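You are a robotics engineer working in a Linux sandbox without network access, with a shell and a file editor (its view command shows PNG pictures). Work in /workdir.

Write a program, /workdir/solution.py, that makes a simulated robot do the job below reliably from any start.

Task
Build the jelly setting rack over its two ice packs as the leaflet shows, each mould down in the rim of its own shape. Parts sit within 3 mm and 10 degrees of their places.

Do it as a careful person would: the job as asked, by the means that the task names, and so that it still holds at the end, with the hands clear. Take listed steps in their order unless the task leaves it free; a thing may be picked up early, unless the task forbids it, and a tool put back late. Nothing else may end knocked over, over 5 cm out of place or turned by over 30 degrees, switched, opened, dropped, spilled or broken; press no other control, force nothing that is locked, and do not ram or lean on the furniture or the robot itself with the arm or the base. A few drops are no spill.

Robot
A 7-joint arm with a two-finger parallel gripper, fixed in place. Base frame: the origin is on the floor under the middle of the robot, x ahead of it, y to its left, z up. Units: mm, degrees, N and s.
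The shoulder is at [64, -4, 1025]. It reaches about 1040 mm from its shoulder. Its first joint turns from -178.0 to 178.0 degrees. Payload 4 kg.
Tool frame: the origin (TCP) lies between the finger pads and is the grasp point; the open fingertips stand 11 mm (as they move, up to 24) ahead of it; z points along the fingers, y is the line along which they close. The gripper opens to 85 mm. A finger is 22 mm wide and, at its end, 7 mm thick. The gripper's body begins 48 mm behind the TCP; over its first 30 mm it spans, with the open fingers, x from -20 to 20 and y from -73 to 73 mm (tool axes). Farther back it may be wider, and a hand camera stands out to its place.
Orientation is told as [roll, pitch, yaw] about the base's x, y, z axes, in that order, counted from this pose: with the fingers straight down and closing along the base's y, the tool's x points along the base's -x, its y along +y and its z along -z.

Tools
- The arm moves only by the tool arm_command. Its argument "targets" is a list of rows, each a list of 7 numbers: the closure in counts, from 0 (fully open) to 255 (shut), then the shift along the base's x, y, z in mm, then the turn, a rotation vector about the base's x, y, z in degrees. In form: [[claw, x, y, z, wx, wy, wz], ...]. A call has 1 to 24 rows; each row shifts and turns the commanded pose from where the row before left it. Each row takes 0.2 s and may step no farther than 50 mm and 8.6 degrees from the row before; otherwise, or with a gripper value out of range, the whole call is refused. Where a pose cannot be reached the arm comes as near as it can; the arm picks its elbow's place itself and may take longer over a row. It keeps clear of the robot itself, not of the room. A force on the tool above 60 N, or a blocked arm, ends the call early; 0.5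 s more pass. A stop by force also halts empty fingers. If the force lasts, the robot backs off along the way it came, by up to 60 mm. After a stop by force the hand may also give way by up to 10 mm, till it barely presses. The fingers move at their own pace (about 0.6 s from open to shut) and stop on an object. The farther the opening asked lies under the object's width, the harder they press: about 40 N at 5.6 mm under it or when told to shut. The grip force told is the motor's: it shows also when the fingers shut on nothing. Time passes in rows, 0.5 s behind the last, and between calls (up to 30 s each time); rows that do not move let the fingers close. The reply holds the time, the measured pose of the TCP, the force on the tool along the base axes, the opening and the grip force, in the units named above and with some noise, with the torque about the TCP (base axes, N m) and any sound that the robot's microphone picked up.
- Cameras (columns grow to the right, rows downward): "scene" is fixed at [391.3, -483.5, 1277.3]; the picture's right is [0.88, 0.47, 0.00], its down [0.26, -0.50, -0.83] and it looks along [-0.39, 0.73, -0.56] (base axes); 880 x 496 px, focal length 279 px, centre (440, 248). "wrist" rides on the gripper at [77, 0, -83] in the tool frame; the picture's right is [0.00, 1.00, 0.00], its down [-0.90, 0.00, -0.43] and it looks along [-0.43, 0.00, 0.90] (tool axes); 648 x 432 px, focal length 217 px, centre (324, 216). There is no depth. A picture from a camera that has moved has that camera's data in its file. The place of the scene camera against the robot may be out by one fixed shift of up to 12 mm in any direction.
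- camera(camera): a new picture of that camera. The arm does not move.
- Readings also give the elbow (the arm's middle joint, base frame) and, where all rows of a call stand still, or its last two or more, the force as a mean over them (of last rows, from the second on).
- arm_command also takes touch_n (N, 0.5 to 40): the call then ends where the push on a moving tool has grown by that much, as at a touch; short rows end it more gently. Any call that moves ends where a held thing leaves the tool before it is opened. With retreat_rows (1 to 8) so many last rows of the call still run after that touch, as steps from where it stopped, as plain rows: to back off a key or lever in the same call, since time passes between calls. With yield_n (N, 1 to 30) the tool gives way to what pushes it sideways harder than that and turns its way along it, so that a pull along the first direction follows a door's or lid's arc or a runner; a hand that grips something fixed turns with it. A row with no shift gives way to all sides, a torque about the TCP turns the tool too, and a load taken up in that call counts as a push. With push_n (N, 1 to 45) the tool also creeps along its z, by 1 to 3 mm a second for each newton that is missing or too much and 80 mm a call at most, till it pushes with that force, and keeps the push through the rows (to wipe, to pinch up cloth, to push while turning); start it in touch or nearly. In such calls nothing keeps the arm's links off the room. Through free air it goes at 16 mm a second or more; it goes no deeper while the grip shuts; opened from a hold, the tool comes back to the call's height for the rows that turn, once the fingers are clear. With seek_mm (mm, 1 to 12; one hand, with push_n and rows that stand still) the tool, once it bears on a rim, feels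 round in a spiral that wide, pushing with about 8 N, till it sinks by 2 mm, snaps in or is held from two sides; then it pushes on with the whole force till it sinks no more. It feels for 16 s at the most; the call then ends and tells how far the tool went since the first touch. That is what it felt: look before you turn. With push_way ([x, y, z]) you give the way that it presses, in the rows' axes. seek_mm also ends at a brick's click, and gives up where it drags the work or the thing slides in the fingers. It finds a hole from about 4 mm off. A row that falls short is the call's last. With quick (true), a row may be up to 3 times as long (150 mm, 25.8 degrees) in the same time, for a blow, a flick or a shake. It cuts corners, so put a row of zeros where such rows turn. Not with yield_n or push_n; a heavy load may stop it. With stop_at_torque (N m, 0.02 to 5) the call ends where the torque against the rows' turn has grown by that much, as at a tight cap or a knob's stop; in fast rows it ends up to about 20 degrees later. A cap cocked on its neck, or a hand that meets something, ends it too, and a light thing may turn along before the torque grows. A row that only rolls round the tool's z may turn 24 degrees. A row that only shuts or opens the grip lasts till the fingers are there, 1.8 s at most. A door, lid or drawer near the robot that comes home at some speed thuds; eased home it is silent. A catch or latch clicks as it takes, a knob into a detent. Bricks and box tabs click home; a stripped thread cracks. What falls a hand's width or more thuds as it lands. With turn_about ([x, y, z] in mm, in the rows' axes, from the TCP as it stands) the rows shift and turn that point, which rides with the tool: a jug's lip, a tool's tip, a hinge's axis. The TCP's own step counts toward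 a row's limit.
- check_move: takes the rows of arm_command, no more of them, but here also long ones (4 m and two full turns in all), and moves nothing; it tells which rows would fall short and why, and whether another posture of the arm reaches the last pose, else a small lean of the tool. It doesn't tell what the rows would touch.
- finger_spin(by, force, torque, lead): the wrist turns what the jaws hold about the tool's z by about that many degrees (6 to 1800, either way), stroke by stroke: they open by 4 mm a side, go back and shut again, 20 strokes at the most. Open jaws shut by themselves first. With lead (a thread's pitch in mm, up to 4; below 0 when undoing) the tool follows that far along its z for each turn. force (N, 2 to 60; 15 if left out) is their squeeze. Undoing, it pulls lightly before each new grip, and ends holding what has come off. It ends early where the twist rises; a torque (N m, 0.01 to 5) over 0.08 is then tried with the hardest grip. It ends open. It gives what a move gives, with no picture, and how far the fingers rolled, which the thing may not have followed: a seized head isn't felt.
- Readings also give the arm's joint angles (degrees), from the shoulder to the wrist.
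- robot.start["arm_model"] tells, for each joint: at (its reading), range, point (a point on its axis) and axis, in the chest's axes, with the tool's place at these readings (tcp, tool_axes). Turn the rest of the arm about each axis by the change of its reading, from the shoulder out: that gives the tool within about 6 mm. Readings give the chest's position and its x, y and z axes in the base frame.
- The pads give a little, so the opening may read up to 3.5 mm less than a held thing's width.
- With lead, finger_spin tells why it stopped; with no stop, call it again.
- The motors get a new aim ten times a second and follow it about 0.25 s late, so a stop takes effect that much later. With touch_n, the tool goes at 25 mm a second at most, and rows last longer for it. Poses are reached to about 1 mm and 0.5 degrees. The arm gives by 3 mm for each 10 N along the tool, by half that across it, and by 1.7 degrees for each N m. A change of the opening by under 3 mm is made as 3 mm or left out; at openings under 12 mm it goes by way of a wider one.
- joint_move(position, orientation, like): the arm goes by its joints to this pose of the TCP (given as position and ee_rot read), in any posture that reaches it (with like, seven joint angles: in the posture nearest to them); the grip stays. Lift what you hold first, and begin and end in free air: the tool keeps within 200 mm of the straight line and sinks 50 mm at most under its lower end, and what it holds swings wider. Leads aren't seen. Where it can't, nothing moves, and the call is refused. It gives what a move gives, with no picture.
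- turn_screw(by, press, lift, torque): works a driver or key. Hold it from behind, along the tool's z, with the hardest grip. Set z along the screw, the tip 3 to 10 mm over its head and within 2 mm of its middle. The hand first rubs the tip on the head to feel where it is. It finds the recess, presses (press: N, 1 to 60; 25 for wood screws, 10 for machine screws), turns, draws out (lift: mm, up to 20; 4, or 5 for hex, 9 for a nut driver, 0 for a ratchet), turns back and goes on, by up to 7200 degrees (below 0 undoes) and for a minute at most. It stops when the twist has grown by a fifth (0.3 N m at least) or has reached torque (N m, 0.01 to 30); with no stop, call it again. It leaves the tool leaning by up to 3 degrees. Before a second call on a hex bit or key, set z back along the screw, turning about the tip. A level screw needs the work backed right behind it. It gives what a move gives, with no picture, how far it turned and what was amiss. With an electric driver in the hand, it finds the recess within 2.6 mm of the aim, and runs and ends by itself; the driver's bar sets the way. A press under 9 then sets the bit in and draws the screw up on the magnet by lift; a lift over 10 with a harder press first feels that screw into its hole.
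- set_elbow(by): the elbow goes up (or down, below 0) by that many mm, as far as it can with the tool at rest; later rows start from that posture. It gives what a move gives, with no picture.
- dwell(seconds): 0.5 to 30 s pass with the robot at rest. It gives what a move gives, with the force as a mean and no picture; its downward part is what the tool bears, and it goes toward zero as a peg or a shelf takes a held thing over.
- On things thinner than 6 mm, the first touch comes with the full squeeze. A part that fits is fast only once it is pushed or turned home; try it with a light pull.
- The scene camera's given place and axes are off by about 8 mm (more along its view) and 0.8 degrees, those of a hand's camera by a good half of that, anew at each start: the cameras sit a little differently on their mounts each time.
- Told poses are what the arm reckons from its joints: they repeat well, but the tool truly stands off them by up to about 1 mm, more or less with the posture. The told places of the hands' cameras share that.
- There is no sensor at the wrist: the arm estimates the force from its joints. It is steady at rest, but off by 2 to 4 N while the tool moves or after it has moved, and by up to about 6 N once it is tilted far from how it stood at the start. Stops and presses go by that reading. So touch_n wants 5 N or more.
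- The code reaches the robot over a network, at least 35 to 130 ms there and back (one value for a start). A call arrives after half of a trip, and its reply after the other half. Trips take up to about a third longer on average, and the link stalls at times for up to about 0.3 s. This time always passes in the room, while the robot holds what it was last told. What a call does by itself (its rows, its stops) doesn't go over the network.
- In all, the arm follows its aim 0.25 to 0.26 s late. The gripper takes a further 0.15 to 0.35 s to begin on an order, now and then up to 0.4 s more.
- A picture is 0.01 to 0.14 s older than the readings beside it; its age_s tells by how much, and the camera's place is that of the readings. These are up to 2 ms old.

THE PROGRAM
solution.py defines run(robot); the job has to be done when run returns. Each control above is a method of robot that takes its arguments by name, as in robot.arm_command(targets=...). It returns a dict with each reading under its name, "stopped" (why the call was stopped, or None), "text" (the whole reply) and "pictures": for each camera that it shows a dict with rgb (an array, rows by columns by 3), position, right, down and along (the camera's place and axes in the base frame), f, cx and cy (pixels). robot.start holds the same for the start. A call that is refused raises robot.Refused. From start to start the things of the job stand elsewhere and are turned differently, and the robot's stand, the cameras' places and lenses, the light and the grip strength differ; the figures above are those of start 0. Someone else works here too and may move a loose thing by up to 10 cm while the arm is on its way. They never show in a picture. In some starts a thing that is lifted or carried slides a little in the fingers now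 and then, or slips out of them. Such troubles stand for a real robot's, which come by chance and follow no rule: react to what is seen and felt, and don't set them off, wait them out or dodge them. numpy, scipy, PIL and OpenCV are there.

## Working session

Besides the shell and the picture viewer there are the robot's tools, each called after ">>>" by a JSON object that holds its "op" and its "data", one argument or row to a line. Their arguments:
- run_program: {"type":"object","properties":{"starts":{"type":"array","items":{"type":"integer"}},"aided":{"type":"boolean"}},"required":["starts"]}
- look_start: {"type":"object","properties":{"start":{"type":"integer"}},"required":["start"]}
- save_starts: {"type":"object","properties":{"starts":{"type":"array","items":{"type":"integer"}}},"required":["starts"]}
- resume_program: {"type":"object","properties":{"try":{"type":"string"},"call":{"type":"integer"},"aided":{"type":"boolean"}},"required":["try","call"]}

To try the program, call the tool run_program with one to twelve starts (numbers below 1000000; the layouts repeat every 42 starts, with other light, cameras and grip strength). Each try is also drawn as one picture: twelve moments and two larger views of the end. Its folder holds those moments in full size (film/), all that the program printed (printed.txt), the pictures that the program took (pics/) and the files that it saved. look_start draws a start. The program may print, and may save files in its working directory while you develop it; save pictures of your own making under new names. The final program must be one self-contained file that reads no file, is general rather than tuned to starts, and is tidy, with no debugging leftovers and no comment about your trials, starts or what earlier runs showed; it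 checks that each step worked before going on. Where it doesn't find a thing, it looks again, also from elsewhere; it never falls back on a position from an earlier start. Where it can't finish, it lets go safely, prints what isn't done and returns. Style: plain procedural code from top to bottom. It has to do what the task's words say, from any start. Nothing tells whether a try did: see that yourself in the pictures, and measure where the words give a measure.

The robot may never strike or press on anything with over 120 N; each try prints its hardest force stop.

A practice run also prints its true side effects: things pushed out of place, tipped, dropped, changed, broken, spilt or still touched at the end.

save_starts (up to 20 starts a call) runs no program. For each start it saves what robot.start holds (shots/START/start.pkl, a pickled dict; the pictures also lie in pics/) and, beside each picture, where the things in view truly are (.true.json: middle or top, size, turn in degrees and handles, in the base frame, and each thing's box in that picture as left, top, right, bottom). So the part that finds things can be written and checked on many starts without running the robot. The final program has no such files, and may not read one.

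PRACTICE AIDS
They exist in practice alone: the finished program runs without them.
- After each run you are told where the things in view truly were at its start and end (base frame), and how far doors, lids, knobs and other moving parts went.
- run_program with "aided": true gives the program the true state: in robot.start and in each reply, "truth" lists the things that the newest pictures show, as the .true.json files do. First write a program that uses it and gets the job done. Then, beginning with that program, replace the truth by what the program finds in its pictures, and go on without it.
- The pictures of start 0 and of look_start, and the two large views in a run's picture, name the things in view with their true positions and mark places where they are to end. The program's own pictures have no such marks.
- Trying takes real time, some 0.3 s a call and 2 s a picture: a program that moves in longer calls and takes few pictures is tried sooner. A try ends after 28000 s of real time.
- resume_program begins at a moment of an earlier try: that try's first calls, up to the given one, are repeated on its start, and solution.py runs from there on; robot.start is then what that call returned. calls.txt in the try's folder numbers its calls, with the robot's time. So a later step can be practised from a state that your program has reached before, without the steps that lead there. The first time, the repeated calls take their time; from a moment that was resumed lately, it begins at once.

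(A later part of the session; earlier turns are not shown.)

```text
truly, at the end (base frame, mm): ice pan middle [694.0, 302.0, 759.0], turned 90.0 degrees; flat ice pack middle [468.0, 419.0, 753.0], turned -86.0 degrees; flat ice pack middle [473.0, 343.0, 753.0], turned -86.0 degrees; mould deck middle [496.0, 652.0, 761.0], turned -92.0 degrees; deep star mould middle [501.0, -70.0, 755.0], turned -92.0 degrees; deep leaf mould middle [649.0, -74.0, 755.0], turned -92.0 degrees; deep leaf mould middle [574.0, -72.0, 755.0], turned -92.0 degrees; mould deck middle [652.0, 647.0, 761.0], turned -92.0 degrees; deep square mould middle [726.0, -1.0, 755.0], turned -92.0 degrees; deep square mould middle [651.0, 1.0, 755.0], turned -92.0 degrees; deep triangle mould middle [732.0, 74.0, 755.0], turned -92.0 degrees; deep hexagon mould middle [724.0, -76.0, 755.0], turned -92.0 degrees; rack leg middle [457.0, 270.0, 778.0], turned -86.0 degrees; rack leg middle [497.0, 272.0, 778.0], turned -86.0 degrees; rack leg middle [460.0, 228.0, 778.0], turned -86.0 degrees; rack leg middle [499.0, 230.0, 778.0], turned -86.0 degrees
 end (1 is at the shoulder); short by 107.0 mm and 0.0 degrees; no clear posture reaches the last pose from here)', 'truth': [{'name': 'ice pan', 'centre': [694.0, 302.0, 759.0], 'size': [234.0, 149.0, 38.0], 'yaw': 90.0, 'tilt': 0, 'foot_top_z': [740.0, 778.0]}, {'name': 'flat ice pack', 'centre': [468.0, 419.0, 753.0], 'size': [50.0, 75.0, 20.0], 'yaw': -86.0, 'tilt': 0, 'foot_top_z': [743.0, 763.0]}, {'name': 'flat ice pack', 'centre': [473.0, 343.0, 753.0], 'size': [50.0, 75.0, 20.0], 'yaw': -86.0, 'tilt': 0, 'foot_top_z': [743.0, 763.0]}, {'name': 'mould deck', 'centre': [496.0, 652.0, 761.0], 'size': [220.0, 135.0, 36.0], 'yaw': -92.0, 'tilt':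 0, 'foot_top_z': [743.0, 779.0]}, {'name': 'deep heart mould', 'centre': [579.0, 78.0, 755.0], 'size': [44.0, 36.0, 24.0], 'yaw': -92.0, 'tilt': 0, 'foot_top_z': [743.0, 767.0]}, {'name': 'deep heart mould', 'centre': [504.0, 80.0, 755.0], 'size': [44.0, 36.0, 24.0], 'yaw': -92.0, 'tilt': 0, 'foot_top_z': [743.0, 767.0]}, {'name': 'deep star mould', 'centre': [501.0, -70.0, 755.0], 'size': [46.0, 44.0, 24.0], 'yaw': -92.0, 'tilt': 0, 'foot_top_z': [743.0, 767.0]}, {'name': 'deep star mould', 'centre': [655.0, 76.0, 755.0], 'size': [46.0, 44.0, 24.0], 'yaw': -92.0, 'tilt': 0, 'foot_top_z': [743.0, 767.0]}, {'name': 'deep leaf mould', 'centre': [649.0, -74.0, 755.0], 'size': [51.0, 36.0, 24.0], 'yaw': -92.0, 'tilt': 0, 'foot_top_z': [743.0, 767.0]}, {'name': 'deep leaf mould', 'centre': [574.0, -72.0, 755.0], 'size': [51.0, 36.0, 24.0], 'yaw': -92.0, 'tilt': 0, 'foot_top_z': [743.0, 767.0]}, {'name': 'mould deck', 'centre': [652.0, 647.0, 761.0], 'size': [220.0, 135.0, 36.0], 'yaw': -92.0, 'tilt': 0, 'foot_top_z': [743.0, 779.0]}, {'name': 'deep square mould', 'centre': [726.0, -1.0, 755.0], 'size': [38.0, 38.0, 24.0], 'yaw': -92.0, 'tilt': 0, 'foot_top_z': [743.0, 767.0]}, {'name': 'deep square mould', 'centre': [651.0, 1.0, 755.0], 'size': [38.0, 38.0, 24.0], 'yaw': -92.0, 'tilt': 0, 'foot_top_z': [743.0, 767.0]}, {'name': 'deep triangle mould', 'centre': [506.0, 5.0, 755.0], 'size': [43.0, 39.0, 24.0], 'yaw': -92.0, 'tilt': 0, 'foot_top_z': [743.0, 767.0]}, {'name': 'deep triangle mould', 'centre': [732.0, 74.0, 755.0], 'size': [43.0, 39.0, 24.0], 'yaw': -92.0, 'tilt': 0, 'foot_top_z': [743.0, 767.0]}, {'name': 'deep hexagon mould', 'centre': [576.0, 3.0, 755.0], 'size': [39.0, 44.0, 24.0], 'yaw': -92.0, 'tilt': 0, 'foot_top_z': [743.0, 767.0]}], 'pictures': {}}
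real seconds 22.067754983901978 cpu 1.583307996

start 3: the program ran to its end; ended at 44 s after 19 calls; force stops 0; side effects: none; picture: runs/006_start3/film.png
truly, at the start (base frame, mm): ice pan middle [671.0, 285.0, 759.0], turned -99.0 degrees; flat ice pack middle [493.0, 363.0, 753.0], turned -91.0 degrees; flat ice pack middle [491.0, 287.0, 753.0], turned -91.0 degrees; mould deck middle [526.0, 580.0, 761.0], turned -93.0 degrees; deep heart mould middle [566.0, 12.0, 755.0], turned -84.0 degrees; deep heart mould middle [492.0, 4.0, 755.0], turned -84.0 degrees; deep star mould middle [509.0, -145.0, 755.0], turned -84.0 degrees; deep star mould middle [641.0, 20.0, 755.0], turned -84.0 degrees; deep leaf mould middle [656.0, -129.0, 755.0], turned -84.0 degrees; deep leaf mould middle [582.0, -137.0, 755.0], turned -84.0 degrees; mould deck middle [681.0, 572.0, 761.0], turned -93.0 degrees; deep square mould middle [722.0, -46.0, 755.0], turned -84.0 degrees; deep square mould middle [648.0, -54.0, 755.0], turned -84.0 degrees; deep triangle mould middle [503.0, -70.0, 755.0], turned -84.0 degrees; deep triangle mould middle [718.0, 29.0, 755.0], turned -84.0 degrees; deep hexagon mould middle [573.0, -62.0, 755.0], turned -84.0 degrees
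truly, at the end (base frame, mm): ice pan middle [671.0, 285.0, 759.0], turned -99.0 degrees; flat ice pack middle [493.0, 363.0, 753.0], turned -91.0 degrees; flat ice pack middle [491.0, 287.0, 753.0], turned -91.0 degrees; mould deck middle [526.0, 580.0, 761.0], turned -93.0 degrees; deep heart mould middle [566.0, 12.0, 755.0], turned -84.0 degrees; deep heart mould middle [492.0, 4.0, 755.0], turned -84.0 degrees; deep star mould middle [509.0, -145.0, 755.0], turned -84.0 degrees; deep star mould middle [641.0, 20.0, 755.0], turned -84.0 degrees; deep leaf mould middle [656.0, -129.0, 755.0], turned -84.0 degrees; deep leaf mould middle [582.0, -137.0, 755.0], turned -84.0 degrees; mould deck middle [681.0, 572.0, 761.0], turned -93.0 degrees; deep square mould middle [722.0, -46.0, 755.0], turned -84.0 degrees; deep square mould middle [648.0, -54.0, 755.0], turned -84.0 degrees; deep triangle mould middle [503.0, -70.0, 755.0], turned -84.0 degrees; deep triangle mould middle [718.0, 29.0, 755.0], turned -84.0 degrees; deep hexagon mould middle [573.0, -62.0, 755.0], turned -84.0 degrees
 at the shoulder); short by 108.0 mm and 0.0 degrees; no clear posture reaches the last pose from here)', 'truth': [{'name': 'ice pan', 'centre': [671.0, 285.0, 759.0], 'size': [234.0, 149.0, 38.0], 'yaw': -99.0, 'tilt': 0, 'foot_top_z': [740.0, 778.0]}, {'name': 'flat ice pack', 'centre': [493.0, 363.0, 753.0], 'size': [50.0, 75.0, 20.0], 'yaw': -91.0, 'tilt': 0, 'foot_top_z': [743.0, 763.0]}, {'name': 'flat ice pack', 'centre': [491.0, 287.0, 753.0], 'size': [50.0, 75.0, 20.0], 'yaw': -91.0, 'tilt': 0, 'foot_top_z': [743.0, 763.0]}, {'name': 'mould deck', 'centre': [526.0, 580.0, 761.0], 'size': [220.0, 135.0, 36.0], 'yaw': -93.0, 'tilt': 0, 'foot_top_z': [743.0, 779.0]}, {'name':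 'deep heart mould', 'centre': [566.0, 12.0, 755.0], 'size': [44.0, 36.0, 24.0], 'yaw': -84.0, 'tilt': 0, 'foot_top_z': [743.0, 767.0]}, {'name': 'deep heart mould', 'centre': [492.0, 4.0, 755.0], 'size': [44.0, 36.0, 24.0], 'yaw': -84.0, 'tilt': 0, 'foot_top_z': [743.0, 767.0]}, {'name': 'deep star mould', 'centre': [509.0, -145.0, 755.0], 'size': [46.0, 44.0, 24.0], 'yaw': -84.0, 'tilt': 0, 'foot_top_z': [743.0, 767.0]}, {'name': 'deep star mould', 'centre': [641.0, 20.0, 755.0], 'size': [46.0, 44.0, 24.0], 'yaw': -84.0, 'tilt': 0, 'foot_top_z': [743.0, 767.0]}, {'name': 'deep leaf mould', 'centre': [656.0, -129.0, 755.0], 'size': [51.0, 36.0, 24.0], 'yaw': -84.0, 'tilt': 0, 'foot_top_z': [743.0, 767.0]}, {'name': 'deep leaf mould', 'centre': [582.0, -137.0, 755.0], 'size': [51.0, 36.0, 24.0], 'yaw': -84.0, 'tilt': 0, 'foot_top_z': [743.0, 767.0]}, {'name': 'mould deck', 'centre': [681.0, 572.0, 761.0], 'size': [220.0, 135.0, 36.0], 'yaw': -93.0, 'tilt': 0, 'foot_top_z': [743.0, 779.0]}, {'name': 'deep square mould', 'centre': [722.0, -46.0, 755.0], 'size': [38.0, 38.0, 24.0], 'yaw': -84.0, 'tilt': 0, 'foot_top_z': [743.0, 767.0]}, {'name': 'deep square mould', 'centre': [648.0, -54.0, 755.0], 'size': [38.0, 38.0, 24.0], 'yaw': -84.0, 'tilt': 0, 'foot_top_z': [743.0, 767.0]}, {'name': 'deep triangle mould', 'centre': [503.0, -70.0, 755.0], 'size': [43.0, 39.0, 24.0], 'yaw': -84.0, 'tilt': 0, 'foot_top_z': [743.0, 767.0]}, {'name': 'deep triangle mould', 'centre': [718.0, 29.0, 755.0], 'size': [43.0, 39.0, 24.0], 'yaw': -84.0, 'tilt': 0, 'foot_top_z': [743.0, 767.0]}, {'name': 'deep hexagon mould', 'centre': [573.0, -62.0, 755.0], 'size': [39.0, 44.0, 24.0], 'yaw': -84.0, 'tilt': 0, 'foot_top_z': [743.0, 767.0]}], 'pictures': {}}
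real seconds 23.980290412902832 cpu 1.571367313

start 5: the program ran to its end; ended at 40 s after 19 calls; force stops 0; side effects: none; picture: runs/006_start5/film.png
truly, at the start (base frame, mm): ice pan middle [686.0, 295.0, 759.0], turned -92.0 degrees; flat ice pack middle [500.0, 366.0, 753.0], turned -89.0 degrees; flat ice pack middle [501.0, 290.0, 753.0], turned -89.0 degrees; mould deck middle [528.0, 584.0, 761.0], turned -88.0 degrees; deep heart mould middle [576.0, 41.0, 755.0], turned -95.0 degrees; deep heart mould middle [502.0, 47.0, 755.0], turned -95.0 degrees; deep star mould middle [489.0, -103.0, 755.0], turned -95.0 degrees; deep star mould middle [651.0, 34.0, 755.0], turned -95.0 degrees; deep leaf mould middle [637.0, -115.0, 755.0], turned -95.0 degrees; deep leaf mould middle [562.0, -109.0, 755.0], turned -95.0 degrees; mould deck middle [684.0, 590.0, 761.0], turned -88.0 degrees; deep square mould middle [718.0, -47.0, 755.0], turned -95.0 degrees; deep square mould middle [643.0, -40.0, 755.0], turned -95.0 degrees; deep triangle mould middle [498.0, -28.0, 755.0], turned -95.0 degrees; deep triangle mould middle [729.0, 28.0, 755.0], turned -95.0 degrees; deep hexagon mould middle [569.0, -34.0, 755.0], turned -95.0 degrees
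truly, at the end (base frame, mm): ice pan middle [686.0, 295.0, 759.0], turned -92.0 degrees; flat ice pack middle [500.0, 366.0, 753.0], turned -89.0 degrees; flat ice pack middle [501.0, 290.0, 753.0], turned -89.0 degrees; mould deck middle [528.0, 584.0, 761.0], turned -88.0 degrees; deep heart mould middle [576.0, 41.0, 755.0], turned -95.0 degrees; deep heart mould middle [502.0, 47.0, 755.0], turned -95.0 degrees; deep star mould middle [489.0, -103.0, 755.0], turned -95.0 degrees; deep star mould middle [651.0, 34.0, 755.0], turned -95.0 degrees; deep leaf mould middle [637.0, -115.0, 755.0], turned -95.0 degrees; deep leaf mould middle [562.0, -109.0, 755.0], turned -95.0 degrees; mould deck middle [684.0, 590.0, 761.0], turned -88.0 degrees; deep square mould middle [718.0, -47.0, 755.0], turned -95.0 degrees; deep square mould middle [643.0, -40.0, 755.0], turned -95.0 degrees; deep triangle mould middle [498.0, -28.0, 755.0], turned -95.0 degrees; deep triangle mould middle [729.0, 28.0, 755.0], turned -95.0 degrees; deep hexagon mould middle [569.0, -34.0, 755.0], turned -95.0 degrees
s at the shoulder); short by 108.0 mm and 0.0 degrees; no clear posture reaches the last pose from here)', 'truth': [{'name': 'ice pan', 'centre': [686.0, 295.0, 759.0], 'size': [234.0, 149.0, 38.0], 'yaw': -92.0, 'tilt': 0, 'foot_top_z': [740.0, 778.0]}, {'name': 'flat ice pack', 'centre': [500.0, 366.0, 753.0], 'size': [50.0, 75.0, 20.0], 'yaw': -89.0, 'tilt': 0, 'foot_top_z': [743.0, 763.0]}, {'name': 'flat ice pack', 'centre': [501.0, 290.0, 753.0], 'size': [50.0, 75.0, 20.0], 'yaw': -89.0, 'tilt': 0, 'foot_top_z': [743.0, 763.0]}, {'name': 'mould deck', 'centre': [528.0, 584.0, 761.0], 'size': [220.0, 135.0, 36.0], 'yaw': -88.0, 'tilt': 0, 'foot_top_z': [743.0, 779.0]},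 {'name': 'deep heart mould', 'centre': [576.0, 41.0, 755.0], 'size': [44.0, 36.0, 24.0], 'yaw': -95.0, 'tilt': 0, 'foot_top_z': [743.0, 767.0]}, {'name': 'deep heart mould', 'centre': [502.0, 47.0, 755.0], 'size': [44.0, 36.0, 24.0], 'yaw': -95.0, 'tilt': 0, 'foot_top_z': [743.0, 767.0]}, {'name': 'deep star mould', 'centre': [489.0, -103.0, 755.0], 'size': [46.0, 44.0, 24.0], 'yaw': -95.0, 'tilt': 0, 'foot_top_z': [743.0, 767.0]}, {'name': 'deep star mould', 'centre': [651.0, 34.0, 755.0], 'size': [46.0, 44.0, 24.0], 'yaw': -95.0, 'tilt': 0, 'foot_top_z': [743.0, 767.0]}, {'name': 'deep leaf mould', 'centre': [637.0, -115.0, 755.0], 'size': [51.0, 36.0, 24.0], 'yaw': -95.0, 'tilt': 0, 'foot_top_z': [743.0, 767.0]}, {'name': 'deep leaf mould', 'centre': [562.0, -109.0, 755.0], 'size': [51.0, 36.0, 24.0], 'yaw': -95.0, 'tilt': 0, 'foot_top_z': [743.0, 767.0]}, {'name': 'mould deck', 'centre': [684.0, 590.0, 761.0], 'size': [220.0, 135.0, 36.0], 'yaw': -88.0, 'tilt': 0, 'foot_top_z': [743.0, 779.0]}, {'name': 'deep square mould', 'centre': [718.0, -47.0, 755.0], 'size': [38.0, 38.0, 24.0], 'yaw': -95.0, 'tilt': 0, 'foot_top_z': [743.0, 767.0]}, {'name': 'deep square mould', 'centre': [643.0, -40.0, 755.0], 'size': [38.0, 38.0, 24.0], 'yaw': -95.0, 'tilt': 0, 'foot_top_z': [743.0, 767.0]}, {'name': 'deep triangle mould', 'centre': [498.0, -28.0, 755.0], 'size': [43.0, 39.0, 24.0], 'yaw': -95.0, 'tilt': 0, 'foot_top_z': [743.0, 767.0]}, {'name': 'deep triangle mould', 'centre': [729.0, 28.0, 755.0], 'size': [43.0, 39.0, 24.0], 'yaw': -95.0, 'tilt': 0, 'foot_top_z': [743.0, 767.0]}, {'name': 'deep hexagon mould', 'centre': [569.0, -34.0, 755.0], 'size': [39.0, 44.0, 24.0], 'yaw': -95.0, 'tilt': 0, 'foot_top_z': [743.0, 767.0]}], 'pictures': {}}
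real seconds 24.8798987865448 cpu 1.737877552

start 7: the program ran to its end; ended at 40 s after 19 calls; force stops 0; side effects: none; picture: runs/006_start7/film.png
truly, at the start (base frame, mm): ice pan middle [701.0, 218.0, 759.0], turned -86.0 degrees; flat ice pack middle [530.0, 308.0, 753.0], turned -90.0 degrees; flat ice pack middle [530.0, 232.0, 753.0], turned -90.0 degrees; mould deck middle [571.0, 518.0, 761.0], turned -87.0 degrees; deep heart mould middle [624.0, -37.0, 755.0], turned -88.0 degrees; deep heart mould middle [549.0, -40.0, 755.0], turned -88.0 degrees; deep star mould middle [556.0, -190.0, 755.0], turned -88.0 degrees; deep star mould middle [699.0, -34.0, 755.0], turned -88.0 degrees; deep leaf mould middle [704.0, -184.0, 755.0], turned -88.0 degrees; deep leaf mould middle [629.0, -187.0, 755.0], turned -88.0 degrees; mould deck middle [727.0, 527.0, 761.0], turned -87.0 degrees; deep square mould middle [776.0, -106.0, 755.0], turned -88.0 degrees; deep square mould middle [701.0, -109.0, 755.0], turned -88.0 degrees; deep triangle mould middle [555.0, -115.0, 755.0], turned -88.0 degrees; deep triangle mould middle [777.0, -31.0, 755.0], turned -88.0 degrees; deep hexagon mould middle [626.0, -112.0, 755.0], turned -88.0 degrees
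truly, at the end (base frame, mm): ice pan middle [701.0, 218.0, 759.0], turned -86.0 degrees; flat ice pack middle [530.0, 308.0, 753.0], turned -90.0 degrees; flat ice pack middle [530.0, 232.0, 753.0], turned -90.0 degrees; mould deck middle [571.0, 518.0, 761.0], turned -87.0 degrees; deep heart mould middle [624.0, -37.0, 755.0], turned -88.0 degrees; deep heart mould middle [549.0, -40.0, 755.0], turned -88.0 degrees; deep star mould middle [556.0, -190.0, 755.0], turned -88.0 degrees; deep star mould middle [699.0, -34.0, 755.0], turned -88.0 degrees; deep leaf mould middle [704.0, -184.0, 755.0], turned -88.0 degrees; deep leaf mould middle [629.0, -187.0, 755.0], turned -88.0 degrees; mould deck middle [727.0, 527.0, 761.0], turned -87.0 degrees; deep square mould middle [776.0, -106.0, 755.0], turned -88.0 degrees; deep square mould middle [701.0, -109.0, 755.0], turned -88.0 degrees; deep triangle mould middle [555.0, -115.0, 755.0], turned -88.0 degrees; deep triangle mould middle [777.0, -31.0, 755.0], turned -88.0 degrees; deep hexagon mould middle [626.0, -112.0, 755.0], turned -88.0 degrees
houlder); short by 107.0 mm and 0.0 degrees; no clear posture reaches the last pose from here)', 'truth': [{'name': 'ice pan', 'centre': [701.0, 218.0, 759.0], 'size': [234.0, 149.0, 38.0], 'yaw': -86.0, 'tilt': 0, 'foot_top_z': [740.0, 778.0]}, {'name': 'flat ice pack', 'centre': [530.0, 308.0, 753.0], 'size': [50.0, 75.0, 20.0], 'yaw': -90.0, 'tilt': 0, 'foot_top_z': [743.0, 763.0]}, {'name': 'flat ice pack', 'centre': [530.0, 232.0, 753.0], 'size': [50.0, 75.0, 20.0], 'yaw': -90.0, 'tilt': 0, 'foot_top_z': [743.0, 763.0]}, {'name': 'mould deck', 'centre': [571.0, 518.0, 761.0], 'size': [220.0, 135.0, 36.0], 'yaw': -87.0, 'tilt': 0, 'foot_top_z': [743.0, 779.0]}, {'name':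 'deep heart mould', 'centre': [624.0, -37.0, 755.0], 'size': [44.0, 36.0, 24.0], 'yaw': -88.0, 'tilt': 0, 'foot_top_z': [743.0, 767.0]}, {'name': 'deep heart mould', 'centre': [549.0, -40.0, 755.0], 'size': [44.0, 36.0, 24.0], 'yaw': -88.0, 'tilt': 0, 'foot_top_z': [743.0, 767.0]}, {'name': 'deep star mould', 'centre': [556.0, -190.0, 755.0], 'size': [46.0, 44.0, 24.0], 'yaw': -88.0, 'tilt': 0, 'foot_top_z': [743.0, 767.0]}, {'name': 'deep star mould', 'centre': [699.0, -34.0, 755.0], 'size': [46.0, 44.0, 24.0], 'yaw': -88.0, 'tilt': 0, 'foot_top_z': [743.0, 767.0]}, {'name': 'deep leaf mould', 'centre': [704.0, -184.0, 755.0], 'size': [51.0, 36.0, 24.0], 'yaw': -88.0, 'tilt': 0, 'foot_top_z': [743.0, 767.0]}, {'name': 'deep leaf mould', 'centre': [629.0, -187.0, 755.0], 'size': [51.0, 36.0, 24.0], 'yaw': -88.0, 'tilt': 0, 'foot_top_z': [743.0, 767.0]}, {'name': 'mould deck', 'centre': [727.0, 527.0, 761.0], 'size': [220.0, 135.0, 36.0], 'yaw': -87.0, 'tilt': 0, 'foot_top_z': [743.0, 779.0]}, {'name': 'deep square mould', 'centre': [776.0, -106.0, 755.0], 'size': [38.0, 38.0, 24.0], 'yaw': -88.0, 'tilt': 0, 'foot_top_z': [743.0, 767.0]}, {'name': 'deep square mould', 'centre': [701.0, -109.0, 755.0], 'size': [38.0, 38.0, 24.0], 'yaw': -88.0, 'tilt': 0, 'foot_top_z': [743.0, 767.0]}, {'name': 'deep triangle mould', 'centre': [555.0, -115.0, 755.0], 'size': [43.0, 39.0, 24.0], 'yaw': -88.0, 'tilt': 0, 'foot_top_z': [743.0, 767.0]}, {'name': 'deep triangle mould', 'centre': [777.0, -31.0, 755.0], 'size': [43.0, 39.0, 24.0], 'yaw': -88.0, 'tilt': 0, 'foot_top_z': [743.0, 767.0]}, {'name': 'deep hexagon mould', 'centre': [626.0, -112.0, 755.0], 'size': [39.0, 44.0, 24.0], 'yaw': -88.0, 'tilt': 0, 'foot_top_z': [743.0, 767.0]}], 'pictures': {}}
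real seconds 21.181994199752808 cpu 1.168350955

start 9: the program ran to its end; ended at 42 s after 19 calls; force stops 0; side effects: none; picture: runs/006_start9/film.png
truly, at the start (base frame, mm): ice pan middle [730.0, 272.0, 759.0], turned -89.0 degrees; flat ice pack middle [553.0, 361.0, 753.0], turned -96.0 degrees; flat ice pack middle [545.0, 286.0, 753.0], turned -96.0 degrees; mould deck middle [568.0, 583.0, 761.0], turned -92.0 degrees; deep heart mould middle [620.0, 32.0, 755.0], turned -88.0 degrees; deep heart mould middle [545.0, 29.0, 755.0], turned -88.0 degrees; deep star mould middle [551.0, -121.0, 755.0], turned -88.0 degrees; deep star mould middle [695.0, 34.0, 755.0], turned -88.0 degrees; deep leaf mould middle [699.0, -116.0, 755.0], turned -88.0 degrees; deep leaf mould middle [624.0, -118.0, 755.0], turned -88.0 degrees; mould deck middle [724.0, 576.0, 761.0], turned -92.0 degrees; deep square mould middle [771.0, -38.0, 755.0], turned -88.0 degrees; deep square mould middle [696.0, -41.0, 755.0], turned -88.0 degrees; deep triangle mould middle [551.0, -46.0, 755.0], turned -88.0 degrees; deep triangle mould middle [773.0, 37.0, 755.0], turned -88.0 degrees; deep hexagon mould middle [621.0, -43.0, 755.0], turned -88.0 degrees
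truly, at the end (base frame, mm): ice pan middle [730.0, 272.0, 759.0], turned -89.0 degrees; flat ice pack middle [553.0, 361.0, 753.0], turned -96.0 degrees; flat ice pack middle [545.0, 286.0, 753.0], turned -96.0 degrees; mould deck middle [568.0, 583.0, 761.0], turned -92.0 degrees; deep heart mould middle [620.0, 32.0, 755.0], turned -88.0 degrees; deep heart mould middle [545.0, 29.0, 755.0], turned -88.0 degrees; deep star mould middle [551.0, -121.0, 755.0], turned -88.0 degrees; deep star mould middle [695.0, 34.0, 755.0], turned -88.0 degrees; deep leaf mould middle [699.0, -116.0, 755.0], turned -88.0 degrees; deep leaf mould middle [624.0, -118.0, 755.0], turned -88.0 degrees; mould deck middle [724.0, 576.0, 761.0], turned -92.0 degrees; deep square mould middle [771.0, -38.0, 755.0], turned -88.0 degrees; deep square mould middle [696.0, -41.0, 755.0], turned -88.0 degrees; deep triangle mould middle [551.0, -46.0, 755.0], turned -88.0 degrees; deep triangle mould middle [773.0, 37.0, 755.0], turned -88.0 degrees; deep hexagon mould middle [621.0, -43.0, 755.0], turned -88.0 degrees
 at the shoulder); short by 107.0 mm and 0.0 degrees; no clear posture reaches the last pose from here)', 'truth': [{'name': 'ice pan', 'centre': [730.0, 272.0, 759.0], 'size': [234.0, 149.0, 38.0], 'yaw': -89.0, 'tilt': 0, 'foot_top_z': [740.0, 778.0]}, {'name': 'flat ice pack', 'centre': [553.0, 361.0, 753.0], 'size': [50.0, 75.0, 20.0], 'yaw': -96.0, 'tilt': 0, 'foot_top_z': [743.0, 763.0]}, {'name': 'flat ice pack', 'centre': [545.0, 286.0, 753.0], 'size': [50.0, 75.0, 20.0], 'yaw': -96.0, 'tilt': 0, 'foot_top_z': [743.0, 763.0]}, {'name': 'mould deck', 'centre': [568.0, 583.0, 761.0], 'size': [220.0, 135.0, 36.0], 'yaw': -92.0, 'tilt': 0, 'foot_top_z': [743.0, 779.0]}, {'name':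 'deep heart mould', 'centre': [620.0, 32.0, 755.0], 'size': [44.0, 36.0, 24.0], 'yaw': -88.0, 'tilt': 0, 'foot_top_z': [743.0, 767.0]}, {'name': 'deep heart mould', 'centre': [545.0, 29.0, 755.0], 'size': [44.0, 36.0, 24.0], 'yaw': -88.0, 'tilt': 0, 'foot_top_z': [743.0, 767.0]}, {'name': 'deep star mould', 'centre': [551.0, -121.0, 755.0], 'size': [46.0, 44.0, 24.0], 'yaw': -88.0, 'tilt': 0, 'foot_top_z': [743.0, 767.0]}, {'name': 'deep star mould', 'centre': [695.0, 34.0, 755.0], 'size': [46.0, 44.0, 24.0], 'yaw': -88.0, 'tilt': 0, 'foot_top_z': [743.0, 767.0]}, {'name': 'deep leaf mould', 'centre': [699.0, -116.0, 755.0], 'size': [51.0, 36.0, 24.0], 'yaw': -88.0, 'tilt': 0, 'foot_top_z': [743.0, 767.0]}, {'name': 'deep leaf mould', 'centre': [624.0, -118.0, 755.0], 'size': [51.0, 36.0, 24.0], 'yaw': -88.0, 'tilt': 0, 'foot_top_z': [743.0, 767.0]}, {'name': 'mould deck', 'centre': [724.0, 576.0, 761.0], 'size': [220.0, 135.0, 36.0], 'yaw': -92.0, 'tilt': 0, 'foot_top_z': [743.0, 779.0]}, {'name': 'deep square mould', 'centre': [771.0, -38.0, 755.0], 'size': [38.0, 38.0, 24.0], 'yaw': -88.0, 'tilt': 0, 'foot_top_z': [743.0, 767.0]}, {'name': 'deep square mould', 'centre': [696.0, -41.0, 755.0], 'size': [38.0, 38.0, 24.0], 'yaw': -88.0, 'tilt': 0, 'foot_top_z': [743.0, 767.0]}, {'name': 'deep triangle mould', 'centre': [551.0, -46.0, 755.0], 'size': [43.0, 39.0, 24.0], 'yaw': -88.0, 'tilt': 0, 'foot_top_z': [743.0, 767.0]}, {'name': 'deep triangle mould', 'centre': [773.0, 37.0, 755.0], 'size': [43.0, 39.0, 24.0], 'yaw': -88.0, 'tilt': 0, 'foot_top_z': [743.0, 767.0]}, {'name': 'deep hexagon mould', 'centre': [621.0, -43.0, 755.0], 'size': [39.0, 44.0, 24.0], 'yaw': -88.0, 'tilt': 0, 'foot_top_z': [743.0, 767.0]}], 'pictures': {}}
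real seconds 20.95635199546814 cpu 1.323874377

start 10: the program ran to its end; ended at 42 s after 19 calls; force stops 0; side effects: none; picture: runs/006_start10/film.png
truly, at the start (base frame, mm): ice pan middle [576.0, 311.0, 759.0], turned -98.0 degrees; flat ice pack middle [388.0, 413.0, 753.0], turned -94.0 degrees; flat ice pack middle [383.0, 337.0, 753.0], turned -94.0 degrees; mould deck middle [430.0, 651.0, 761.0], turned -84.0 degrees; deep heart mould middle [469.0, 106.0, 755.0], turned -91.0 degrees; deep heart mould middle [394.0, 108.0, 755.0], turned -91.0 degrees; deep star mould middle [390.0, -43.0, 755.0], turned -91.0 degrees; deep star mould middle [544.0, 104.0, 755.0], turned -91.0 degrees; deep leaf mould middle [538.0, -46.0, 755.0], turned -91.0 degrees; deep leaf mould middle [463.0, -44.0, 755.0], turned -91.0 degrees; mould deck middle [585.0, 668.0, 761.0], turned -84.0 degrees; deep square mould middle [615.0, 27.0, 755.0], turned -91.0 degrees; deep square mould middle [540.0, 29.0, 755.0], turned -91.0 degrees; deep triangle mould middle [395.0, 33.0, 755.0], turned -91.0 degrees; deep triangle mould middle [622.0, 102.0, 755.0], turned -91.0 degrees; deep hexagon mould middle [465.0, 31.0, 755.0], turned -91.0 degrees
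truly, at the end (base frame, mm): ice pan middle [576.0, 311.0, 759.0], turned -98.0 degrees; flat ice pack middle [388.0, 413.0, 753.0], turned -94.0 degrees; flat ice pack middle [383.0, 337.0, 753.0], turned -94.0 degrees; mould deck middle [430.0, 651.0, 761.0], turned -84.0 degrees; deep heart mould middle [469.0, 106.0, 755.0], turned -91.0 degrees; deep heart mould middle [394.0, 108.0, 755.0], turned -91.0 degrees; deep star mould middle [390.0, -43.0, 755.0], turned -91.0 degrees; deep star mould middle [544.0, 104.0, 755.0], turned -91.0 degrees; deep leaf mould middle [538.0, -46.0, 755.0], turned -91.0 degrees; deep leaf mould middle [463.0, -44.0, 755.0], turned -91.0 degrees; mould deck middle [585.0, 668.0, 761.0], turned -84.0 degrees; deep square mould middle [615.0, 27.0, 755.0], turned -91.0 degrees; deep square mould middle [540.0, 29.0, 755.0], turned -91.0 degrees; deep triangle mould middle [395.0, 33.0, 755.0], turned -91.0 degrees; deep triangle mould middle [622.0, 102.0, 755.0], turned -91.0 degrees; deep hexagon mould middle [465.0, 31.0, 755.0], turned -91.0 degrees
is at the shoulder); short by 107.0 mm and 0.0 degrees; no clear posture reaches the last pose from here)', 'truth': [{'name': 'ice pan', 'centre': [576.0, 311.0, 759.0], 'size': [234.0, 149.0, 38.0], 'yaw': -98.0, 'tilt': 0, 'foot_top_z': [740.0, 778.0]}, {'name': 'flat ice pack', 'centre': [388.0, 413.0, 753.0], 'size': [50.0, 75.0, 20.0], 'yaw': -94.0, 'tilt': 0, 'foot_top_z': [743.0, 763.0]}, {'name': 'flat ice pack', 'centre': [383.0, 337.0, 753.0], 'size': [50.0, 75.0, 20.0], 'yaw': -94.0, 'tilt': 0, 'foot_top_z': [743.0, 763.0]}, {'name': 'mould deck', 'centre': [430.0, 651.0, 761.0], 'size': [220.0, 135.0, 36.0], 'yaw': -84.0, 'tilt': 0, 'foot_top_z': [743.0, 779.0]}, {'name':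 'deep heart mould', 'centre': [469.0, 106.0, 755.0], 'size': [44.0, 36.0, 24.0], 'yaw': -91.0, 'tilt': 0, 'foot_top_z': [743.0, 767.0]}, {'name': 'deep heart mould', 'centre': [394.0, 108.0, 755.0], 'size': [44.0, 36.0, 24.0], 'yaw': -91.0, 'tilt': 0, 'foot_top_z': [743.0, 767.0]}, {'name': 'deep star mould', 'centre': [390.0, -43.0, 755.0], 'size': [46.0, 44.0, 24.0], 'yaw': -91.0, 'tilt': 0, 'foot_top_z': [743.0, 767.0]}, {'name': 'deep star mould', 'centre': [544.0, 104.0, 755.0], 'size': [46.0, 44.0, 24.0], 'yaw': -91.0, 'tilt': 0, 'foot_top_z': [743.0, 767.0]}, {'name': 'deep leaf mould', 'centre': [538.0, -46.0, 755.0], 'size': [51.0, 36.0, 24.0], 'yaw': -91.0, 'tilt': 0, 'foot_top_z': [743.0, 767.0]}, {'name': 'deep leaf mould', 'centre': [463.0, -44.0, 755.0], 'size': [51.0, 36.0, 24.0], 'yaw': -91.0, 'tilt': 0, 'foot_top_z': [743.0, 767.0]}, {'name': 'mould deck', 'centre': [585.0, 668.0, 761.0], 'size': [220.0, 135.0, 36.0], 'yaw': -84.0, 'tilt': 0, 'foot_top_z': [743.0, 779.0]}, {'name': 'deep square mould', 'centre': [615.0, 27.0, 755.0], 'size': [38.0, 38.0, 24.0], 'yaw': -91.0, 'tilt': 0, 'foot_top_z': [743.0, 767.0]}, {'name': 'deep square mould', 'centre': [540.0, 29.0, 755.0], 'size': [38.0, 38.0, 24.0], 'yaw': -91.0, 'tilt': 0, 'foot_top_z': [743.0, 767.0]}, {'name': 'deep triangle mould', 'centre': [395.0, 33.0, 755.0], 'size': [43.0, 39.0, 24.0], 'yaw': -91.0, 'tilt': 0, 'foot_top_z': [743.0, 767.0]}, {'name': 'deep triangle mould', 'centre': [622.0, 102.0, 755.0], 'size': [43.0, 39.0, 24.0], 'yaw': -91.0, 'tilt': 0, 'foot_top_z': [743.0, 767.0]}, {'name': 'deep hexagon mould', 'centre': [465.0, 31.0, 755.0], 'size': [39.0, 44.0, 24.0], 'yaw': -91.0, 'tilt': 0, 'foot_top_z': [743.0, 767.0]}], 'pictures': {}}
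real seconds 23.255125761032104 cpu 1.415948593

start 12: the program ran to its end; ended at 40 s after 19 calls; force stops 0; side effects: none; picture: runs/006_start12/film.png
truly, at the start (base frame, mm): ice pan middle [597.0, 325.0, 759.0], turned -91.0 degrees; flat ice pack middle [413.0, 418.0, 753.0], turned -88.0 degrees; flat ice pack middle [416.0, 342.0, 753.0], turned -88.0 degrees; mould deck middle [491.0, 670.0, 761.0], turned -91.0 degrees; deep heart mould middle [528.0, 88.0, 755.0], turned -93.0 degrees; deep heart mould middle [453.0, 91.0, 755.0], turned -93.0 degrees; deep star mould middle [446.0, -59.0, 755.0], turned -93.0 degrees; deep star mould middle [603.0, 84.0, 755.0], turned -93.0 degrees; deep leaf mould middle [594.0, -66.0, 755.0], turned -93.0 degrees; deep leaf mould middle [519.0, -62.0, 755.0], turned -93.0 degrees; mould deck middle [647.0, 668.0, 761.0], turned -91.0 degrees; deep square mould middle [673.0, 5.0, 755.0], turned -93.0 degrees; deep square mould middle [598.0, 9.0, 755.0], turned -93.0 degrees; deep triangle mould middle [452.0, 17.0, 755.0], turned -93.0 degrees; deep triangle mould middle [681.0, 80.0, 755.0], turned -93.0 degrees; deep hexagon mould middle [523.0, 13.0, 755.0], turned -93.0 degrees
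truly, at the end (base frame, mm): ice pan middle [597.0, 325.0, 759.0], turned -91.0 degrees; flat ice pack middle [413.0, 418.0, 753.0], turned -88.0 degrees; flat ice pack middle [416.0, 342.0, 753.0], turned -88.0 degrees; mould deck middle [491.0, 670.0, 761.0], turned -91.0 degrees; deep heart mould middle [528.0, 88.0, 755.0], turned -93.0 degrees; deep heart mould middle [453.0, 91.0, 755.0], turned -93.0 degrees; deep star mould middle [446.0, -59.0, 755.0], turned -93.0 degrees; deep star mould middle [603.0, 84.0, 755.0], turned -93.0 degrees; deep leaf mould middle [594.0, -66.0, 755.0], turned -93.0 degrees; deep leaf mould middle [519.0, -62.0, 755.0], turned -93.0 degrees; mould deck middle [647.0, 668.0, 761.0], turned -91.0 degrees; deep square mould middle [673.0, 5.0, 755.0], turned -93.0 degrees; deep square mould middle [598.0, 9.0, 755.0], turned -93.0 degrees; deep triangle mould middle [452.0, 17.0, 755.0], turned -93.0 degrees; deep triangle mould middle [681.0, 80.0, 755.0], turned -93.0 degrees; deep hexagon mould middle [523.0, 13.0, 755.0], turned -93.0 degrees
end (1 is at the shoulder); short by 108.0 mm and 0.0 degrees; no clear posture reaches the last pose from here)', 'truth': [{'name': 'ice pan', 'centre': [597.0, 325.0, 759.0], 'size': [234.0, 149.0, 38.0], 'yaw': -91.0, 'tilt': 0, 'foot_top_z': [740.0, 778.0]}, {'name': 'flat ice pack', 'centre': [413.0, 418.0, 753.0], 'size': [50.0, 75.0, 20.0], 'yaw': -88.0, 'tilt': 0, 'foot_top_z': [743.0, 763.0]}, {'name': 'flat ice pack', 'centre': [416.0, 342.0, 753.0], 'size': [50.0, 75.0, 20.0], 'yaw': -88.0, 'tilt': 0, 'foot_top_z': [743.0, 763.0]}, {'name': 'mould deck', 'centre': [491.0, 670.0, 761.0], 'size': [220.0, 135.0, 36.0], 'yaw': -91.0, 'tilt': 0, 'foot_top_z': [743.0, 779.0]}, {'name':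 'deep heart mould', 'centre': [528.0, 88.0, 755.0], 'size': [44.0, 36.0, 24.0], 'yaw': -93.0, 'tilt': 0, 'foot_top_z': [743.0, 767.0]}, {'name': 'deep heart mould', 'centre': [453.0, 91.0, 755.0], 'size': [44.0, 36.0, 24.0], 'yaw': -93.0, 'tilt': 0, 'foot_top_z': [743.0, 767.0]}, {'name': 'deep star mould', 'centre': [446.0, -59.0, 755.0], 'size': [46.0, 44.0, 24.0], 'yaw': -93.0, 'tilt': 0, 'foot_top_z': [743.0, 767.0]}, {'name': 'deep star mould', 'centre': [603.0, 84.0, 755.0], 'size': [46.0, 44.0, 24.0], 'yaw': -93.0, 'tilt': 0, 'foot_top_z': [743.0, 767.0]}, {'name': 'deep leaf mould', 'centre': [594.0, -66.0, 755.0], 'size': [51.0, 36.0, 24.0], 'yaw': -93.0, 'tilt': 0, 'foot_top_z': [743.0, 767.0]}, {'name': 'deep leaf mould', 'centre': [519.0, -62.0, 755.0], 'size': [51.0, 36.0, 24.0], 'yaw': -93.0, 'tilt': 0, 'foot_top_z': [743.0, 767.0]}, {'name': 'mould deck', 'centre': [647.0, 668.0, 761.0], 'size': [220.0, 135.0, 36.0], 'yaw': -91.0, 'tilt': 0, 'foot_top_z': [743.0, 779.0]}, {'name': 'deep square mould', 'centre': [673.0, 5.0, 755.0], 'size': [38.0, 38.0, 24.0], 'yaw': -93.0, 'tilt': 0, 'foot_top_z': [743.0, 767.0]}, {'name': 'deep square mould', 'centre': [598.0, 9.0, 755.0], 'size': [38.0, 38.0, 24.0], 'yaw': -93.0, 'tilt': 0, 'foot_top_z': [743.0, 767.0]}, {'name': 'deep triangle mould', 'centre': [452.0, 17.0, 755.0], 'size': [43.0, 39.0, 24.0], 'yaw': -93.0, 'tilt': 0, 'foot_top_z': [743.0, 767.0]}, {'name': 'deep triangle mould', 'centre': [681.0, 80.0, 755.0], 'size': [43.0, 39.0, 24.0], 'yaw': -93.0, 'tilt': 0, 'foot_top_z': [743.0, 767.0]}, {'name': 'deep hexagon mould', 'centre': [523.0, 13.0, 755.0], 'size': [39.0, 44.0, 24.0], 'yaw': -93.0, 'tilt': 0, 'foot_top_z': [743.0, 767.0]}], 'pictures': {}}
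real seconds 23.99175524711609 cpu 1.682880637

start 14: the program ran to its end; ended at 40 s after 19 calls; force stops 0; side effects: none; picture: runs/006_start14/film.png
truly, at the start (base frame, mm): ice pan middle [622.0, 235.0, 759.0], turned -109.0 degrees; flat ice pack middle [423.0, 310.0, 753.0], turned -89.0 degrees; flat ice pack middle [425.0, 234.0, 753.0], turned -89.0 degrees; mould deck middle [488.0, 565.0, 761.0], turned -90.0 degrees; deep heart mould middle [528.0, -17.0, 755.0], turned -94.0 degrees; deep heart mould middle [453.0, -12.0, 755.0], turned -94.0 degrees; deep star mould middle [443.0, -162.0, 755.0], turned -94.0 degrees; deep star mould middle [603.0, -23.0, 755.0], turned -94.0 degrees; deep leaf mould middle [591.0, -172.0, 755.0], turned -94.0 degrees; deep leaf mould middle [516.0, -167.0, 755.0], turned -94.0 degrees; mould deck middle [644.0, 565.0, 761.0], turned -90.0 degrees; deep square mould middle [671.0, -102.0, 755.0], turned -94.0 degrees; deep square mould middle [596.0, -97.0, 755.0], turned -94.0 degrees; deep triangle mould middle [451.0, -87.0, 755.0], turned -94.0 degrees; deep triangle mould middle [680.0, -28.0, 755.0], turned -94.0 degrees; deep hexagon mould middle [521.0, -92.0, 755.0], turned -94.0 degrees
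truly, at the end (base frame, mm): ice pan middle [622.0, 235.0, 759.0], turned -109.0 degrees; flat ice pack middle [423.0, 310.0, 753.0], turned -89.0 degrees; flat ice pack middle [425.0, 234.0, 753.0], turned -89.0 degrees; mould deck middle [488.0, 565.0, 761.0], turned -90.0 degrees; deep heart mould middle [528.0, -17.0, 755.0], turned -94.0 degrees; deep heart mould middle [453.0, -12.0, 755.0], turned -94.0 degrees; deep star mould middle [443.0, -162.0, 755.0], turned -94.0 degrees; deep star mould middle [603.0, -23.0, 755.0], turned -94.0 degrees; deep leaf mould middle [591.0, -172.0, 755.0], turned -94.0 degrees; deep leaf mould middle [516.0, -167.0, 755.0], turned -94.0 degrees; mould deck middle [644.0, 565.0, 761.0], turned -90.0 degrees; deep square mould middle [671.0, -102.0, 755.0], turned -94.0 degrees; deep square mould middle [596.0, -97.0, 755.0], turned -94.0 degrees; deep triangle mould middle [451.0, -87.0, 755.0], turned -94.0 degrees; deep triangle mould middle [680.0, -28.0, 755.0], turned -94.0 degrees; deep hexagon mould middle [521.0, -92.0, 755.0], turned -94.0 degrees
 shoulder); short by 108.0 mm and 0.0 degrees; no clear posture reaches the last pose from here)', 'truth': [{'name': 'ice pan', 'centre': [622.0, 235.0, 759.0], 'size': [234.0, 149.0, 38.0], 'yaw': -109.0, 'tilt': 0, 'foot_top_z': [740.0, 778.0]}, {'name': 'flat ice pack', 'centre': [423.0, 310.0, 753.0], 'size': [50.0, 75.0, 20.0], 'yaw': -89.0, 'tilt': 0, 'foot_top_z': [743.0, 763.0]}, {'name': 'flat ice pack', 'centre': [425.0, 234.0, 753.0], 'size': [50.0, 75.0, 20.0], 'yaw': -89.0, 'tilt': 0, 'foot_top_z': [743.0, 763.0]}, {'name': 'mould deck', 'centre': [488.0, 565.0, 761.0], 'size': [220.0, 135.0, 36.0], 'yaw': -90.0, 'tilt': 0, 'foot_top_z': [743.0, 779.0]}, {'name':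 'deep heart mould', 'centre': [528.0, -17.0, 755.0], 'size': [44.0, 36.0, 24.0], 'yaw': -94.0, 'tilt': 0, 'foot_top_z': [743.0, 767.0]}, {'name': 'deep heart mould', 'centre': [453.0, -12.0, 755.0], 'size': [44.0, 36.0, 24.0], 'yaw': -94.0, 'tilt': 0, 'foot_top_z': [743.0, 767.0]}, {'name': 'deep star mould', 'centre': [443.0, -162.0, 755.0], 'size': [46.0, 44.0, 24.0], 'yaw': -94.0, 'tilt': 0, 'foot_top_z': [743.0, 767.0]}, {'name': 'deep star mould', 'centre': [603.0, -23.0, 755.0], 'size': [46.0, 44.0, 24.0], 'yaw': -94.0, 'tilt': 0, 'foot_top_z': [743.0, 767.0]}, {'name': 'deep leaf mould', 'centre': [591.0, -172.0, 755.0], 'size': [51.0, 36.0, 24.0], 'yaw': -94.0, 'tilt': 0, 'foot_top_z': [743.0, 767.0]}, {'name': 'deep leaf mould', 'centre': [516.0, -167.0, 755.0], 'size': [51.0, 36.0, 24.0], 'yaw': -94.0, 'tilt': 0, 'foot_top_z': [743.0, 767.0]}, {'name': 'mould deck', 'centre': [644.0, 565.0, 761.0], 'size': [220.0, 135.0, 36.0], 'yaw': -90.0, 'tilt': 0, 'foot_top_z': [743.0, 779.0]}, {'name': 'deep square mould', 'centre': [671.0, -102.0, 755.0], 'size': [38.0, 38.0, 24.0], 'yaw': -94.0, 'tilt': 0, 'foot_top_z': [743.0, 767.0]}, {'name': 'deep square mould', 'centre': [596.0, -97.0, 755.0], 'size': [38.0, 38.0, 24.0], 'yaw': -94.0, 'tilt': 0, 'foot_top_z': [743.0, 767.0]}, {'name': 'deep triangle mould', 'centre': [451.0, -87.0, 755.0], 'size': [43.0, 39.0, 24.0], 'yaw': -94.0, 'tilt': 0, 'foot_top_z': [743.0, 767.0]}, {'name': 'deep triangle mould', 'centre': [680.0, -28.0, 755.0], 'size': [43.0, 39.0, 24.0], 'yaw': -94.0, 'tilt': 0, 'foot_top_z': [743.0, 767.0]}, {'name': 'deep hexagon mould', 'centre': [521.0, -92.0, 755.0], 'size': [39.0, 44.0, 24.0], 'yaw': -94.0, 'tilt': 0, 'foot_top_z': [743.0, 767.0]}], 'pictures': {}}
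real seconds 24.507221460342407 cpu 1.877856047

start 16: the program ran to its end; ended at 41 s after 19 calls; force stops 0; side effects: none; picture: runs/006_start16/film.png
truly, at the start (base frame, mm): ice pan middle [691.0, 180.0, 759.0], turned -84.0 degrees; flat ice pack middle [508.0, 259.0, 753.0], turned -87.0 degrees; flat ice pack middle [512.0, 183.0, 753.0], turned -87.0 degrees; mould deck middle [572.0, 465.0, 761.0], turned -90.0 degrees; deep heart mould middle [616.0, -91.0, 755.0], turned -85.0 degrees; deep heart mould middle [542.0, -97.0, 755.0], turned -85.0 degrees; deep star mould middle [555.0, -246.0, 755.0], turned -85.0 degrees; deep star mould middle [691.0, -84.0, 755.0], turned -85.0 degrees; deep leaf mould middle [702.0, -234.0, 755.0], turned -85.0 degrees; deep leaf mould middle [628.0, -240.0, 755.0], turned -85.0 degrees; mould deck middle [728.0, 464.0, 761.0], turned -90.0 degrees; deep square mould middle [771.0, -153.0, 755.0], turned -85.0 degrees; deep square mould middle [696.0, -159.0, 755.0], turned -85.0 degrees; deep triangle mould middle [551.0, -171.0, 755.0], turned -85.0 degrees; deep triangle mould middle [769.0, -78.0, 755.0], turned -85.0 degrees; deep hexagon mould middle [621.0, -165.0, 755.0], turned -85.0 degrees
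truly, at the end (base frame, mm): ice pan middle [691.0, 180.0, 759.0], turned -84.0 degrees; flat ice pack middle [508.0, 259.0, 753.0], turned -87.0 degrees; flat ice pack middle [512.0, 183.0, 753.0], turned -87.0 degrees; mould deck middle [572.0, 465.0, 761.0], turned -90.0 degrees; deep heart mould middle [616.0, -91.0, 755.0], turned -85.0 degrees; deep heart mould middle [542.0, -97.0, 755.0], turned -85.0 degrees; deep star mould middle [555.0, -246.0, 755.0], turned -85.0 degrees; deep star mould middle [691.0, -84.0, 755.0], turned -85.0 degrees; deep leaf mould middle [702.0, -234.0, 755.0], turned -85.0 degrees; deep leaf mould middle [628.0, -240.0, 755.0], turned -85.0 degrees; mould deck middle [728.0, 464.0, 761.0], turned -90.0 degrees; deep square mould middle [771.0, -153.0, 755.0], turned -85.0 degrees; deep square mould middle [696.0, -159.0, 755.0], turned -85.0 degrees; deep triangle mould middle [551.0, -171.0, 755.0], turned -85.0 degrees; deep triangle mould middle [769.0, -78.0, 755.0], turned -85.0 degrees; deep hexagon mould middle [621.0, -165.0, 755.0], turned -85.0 degrees
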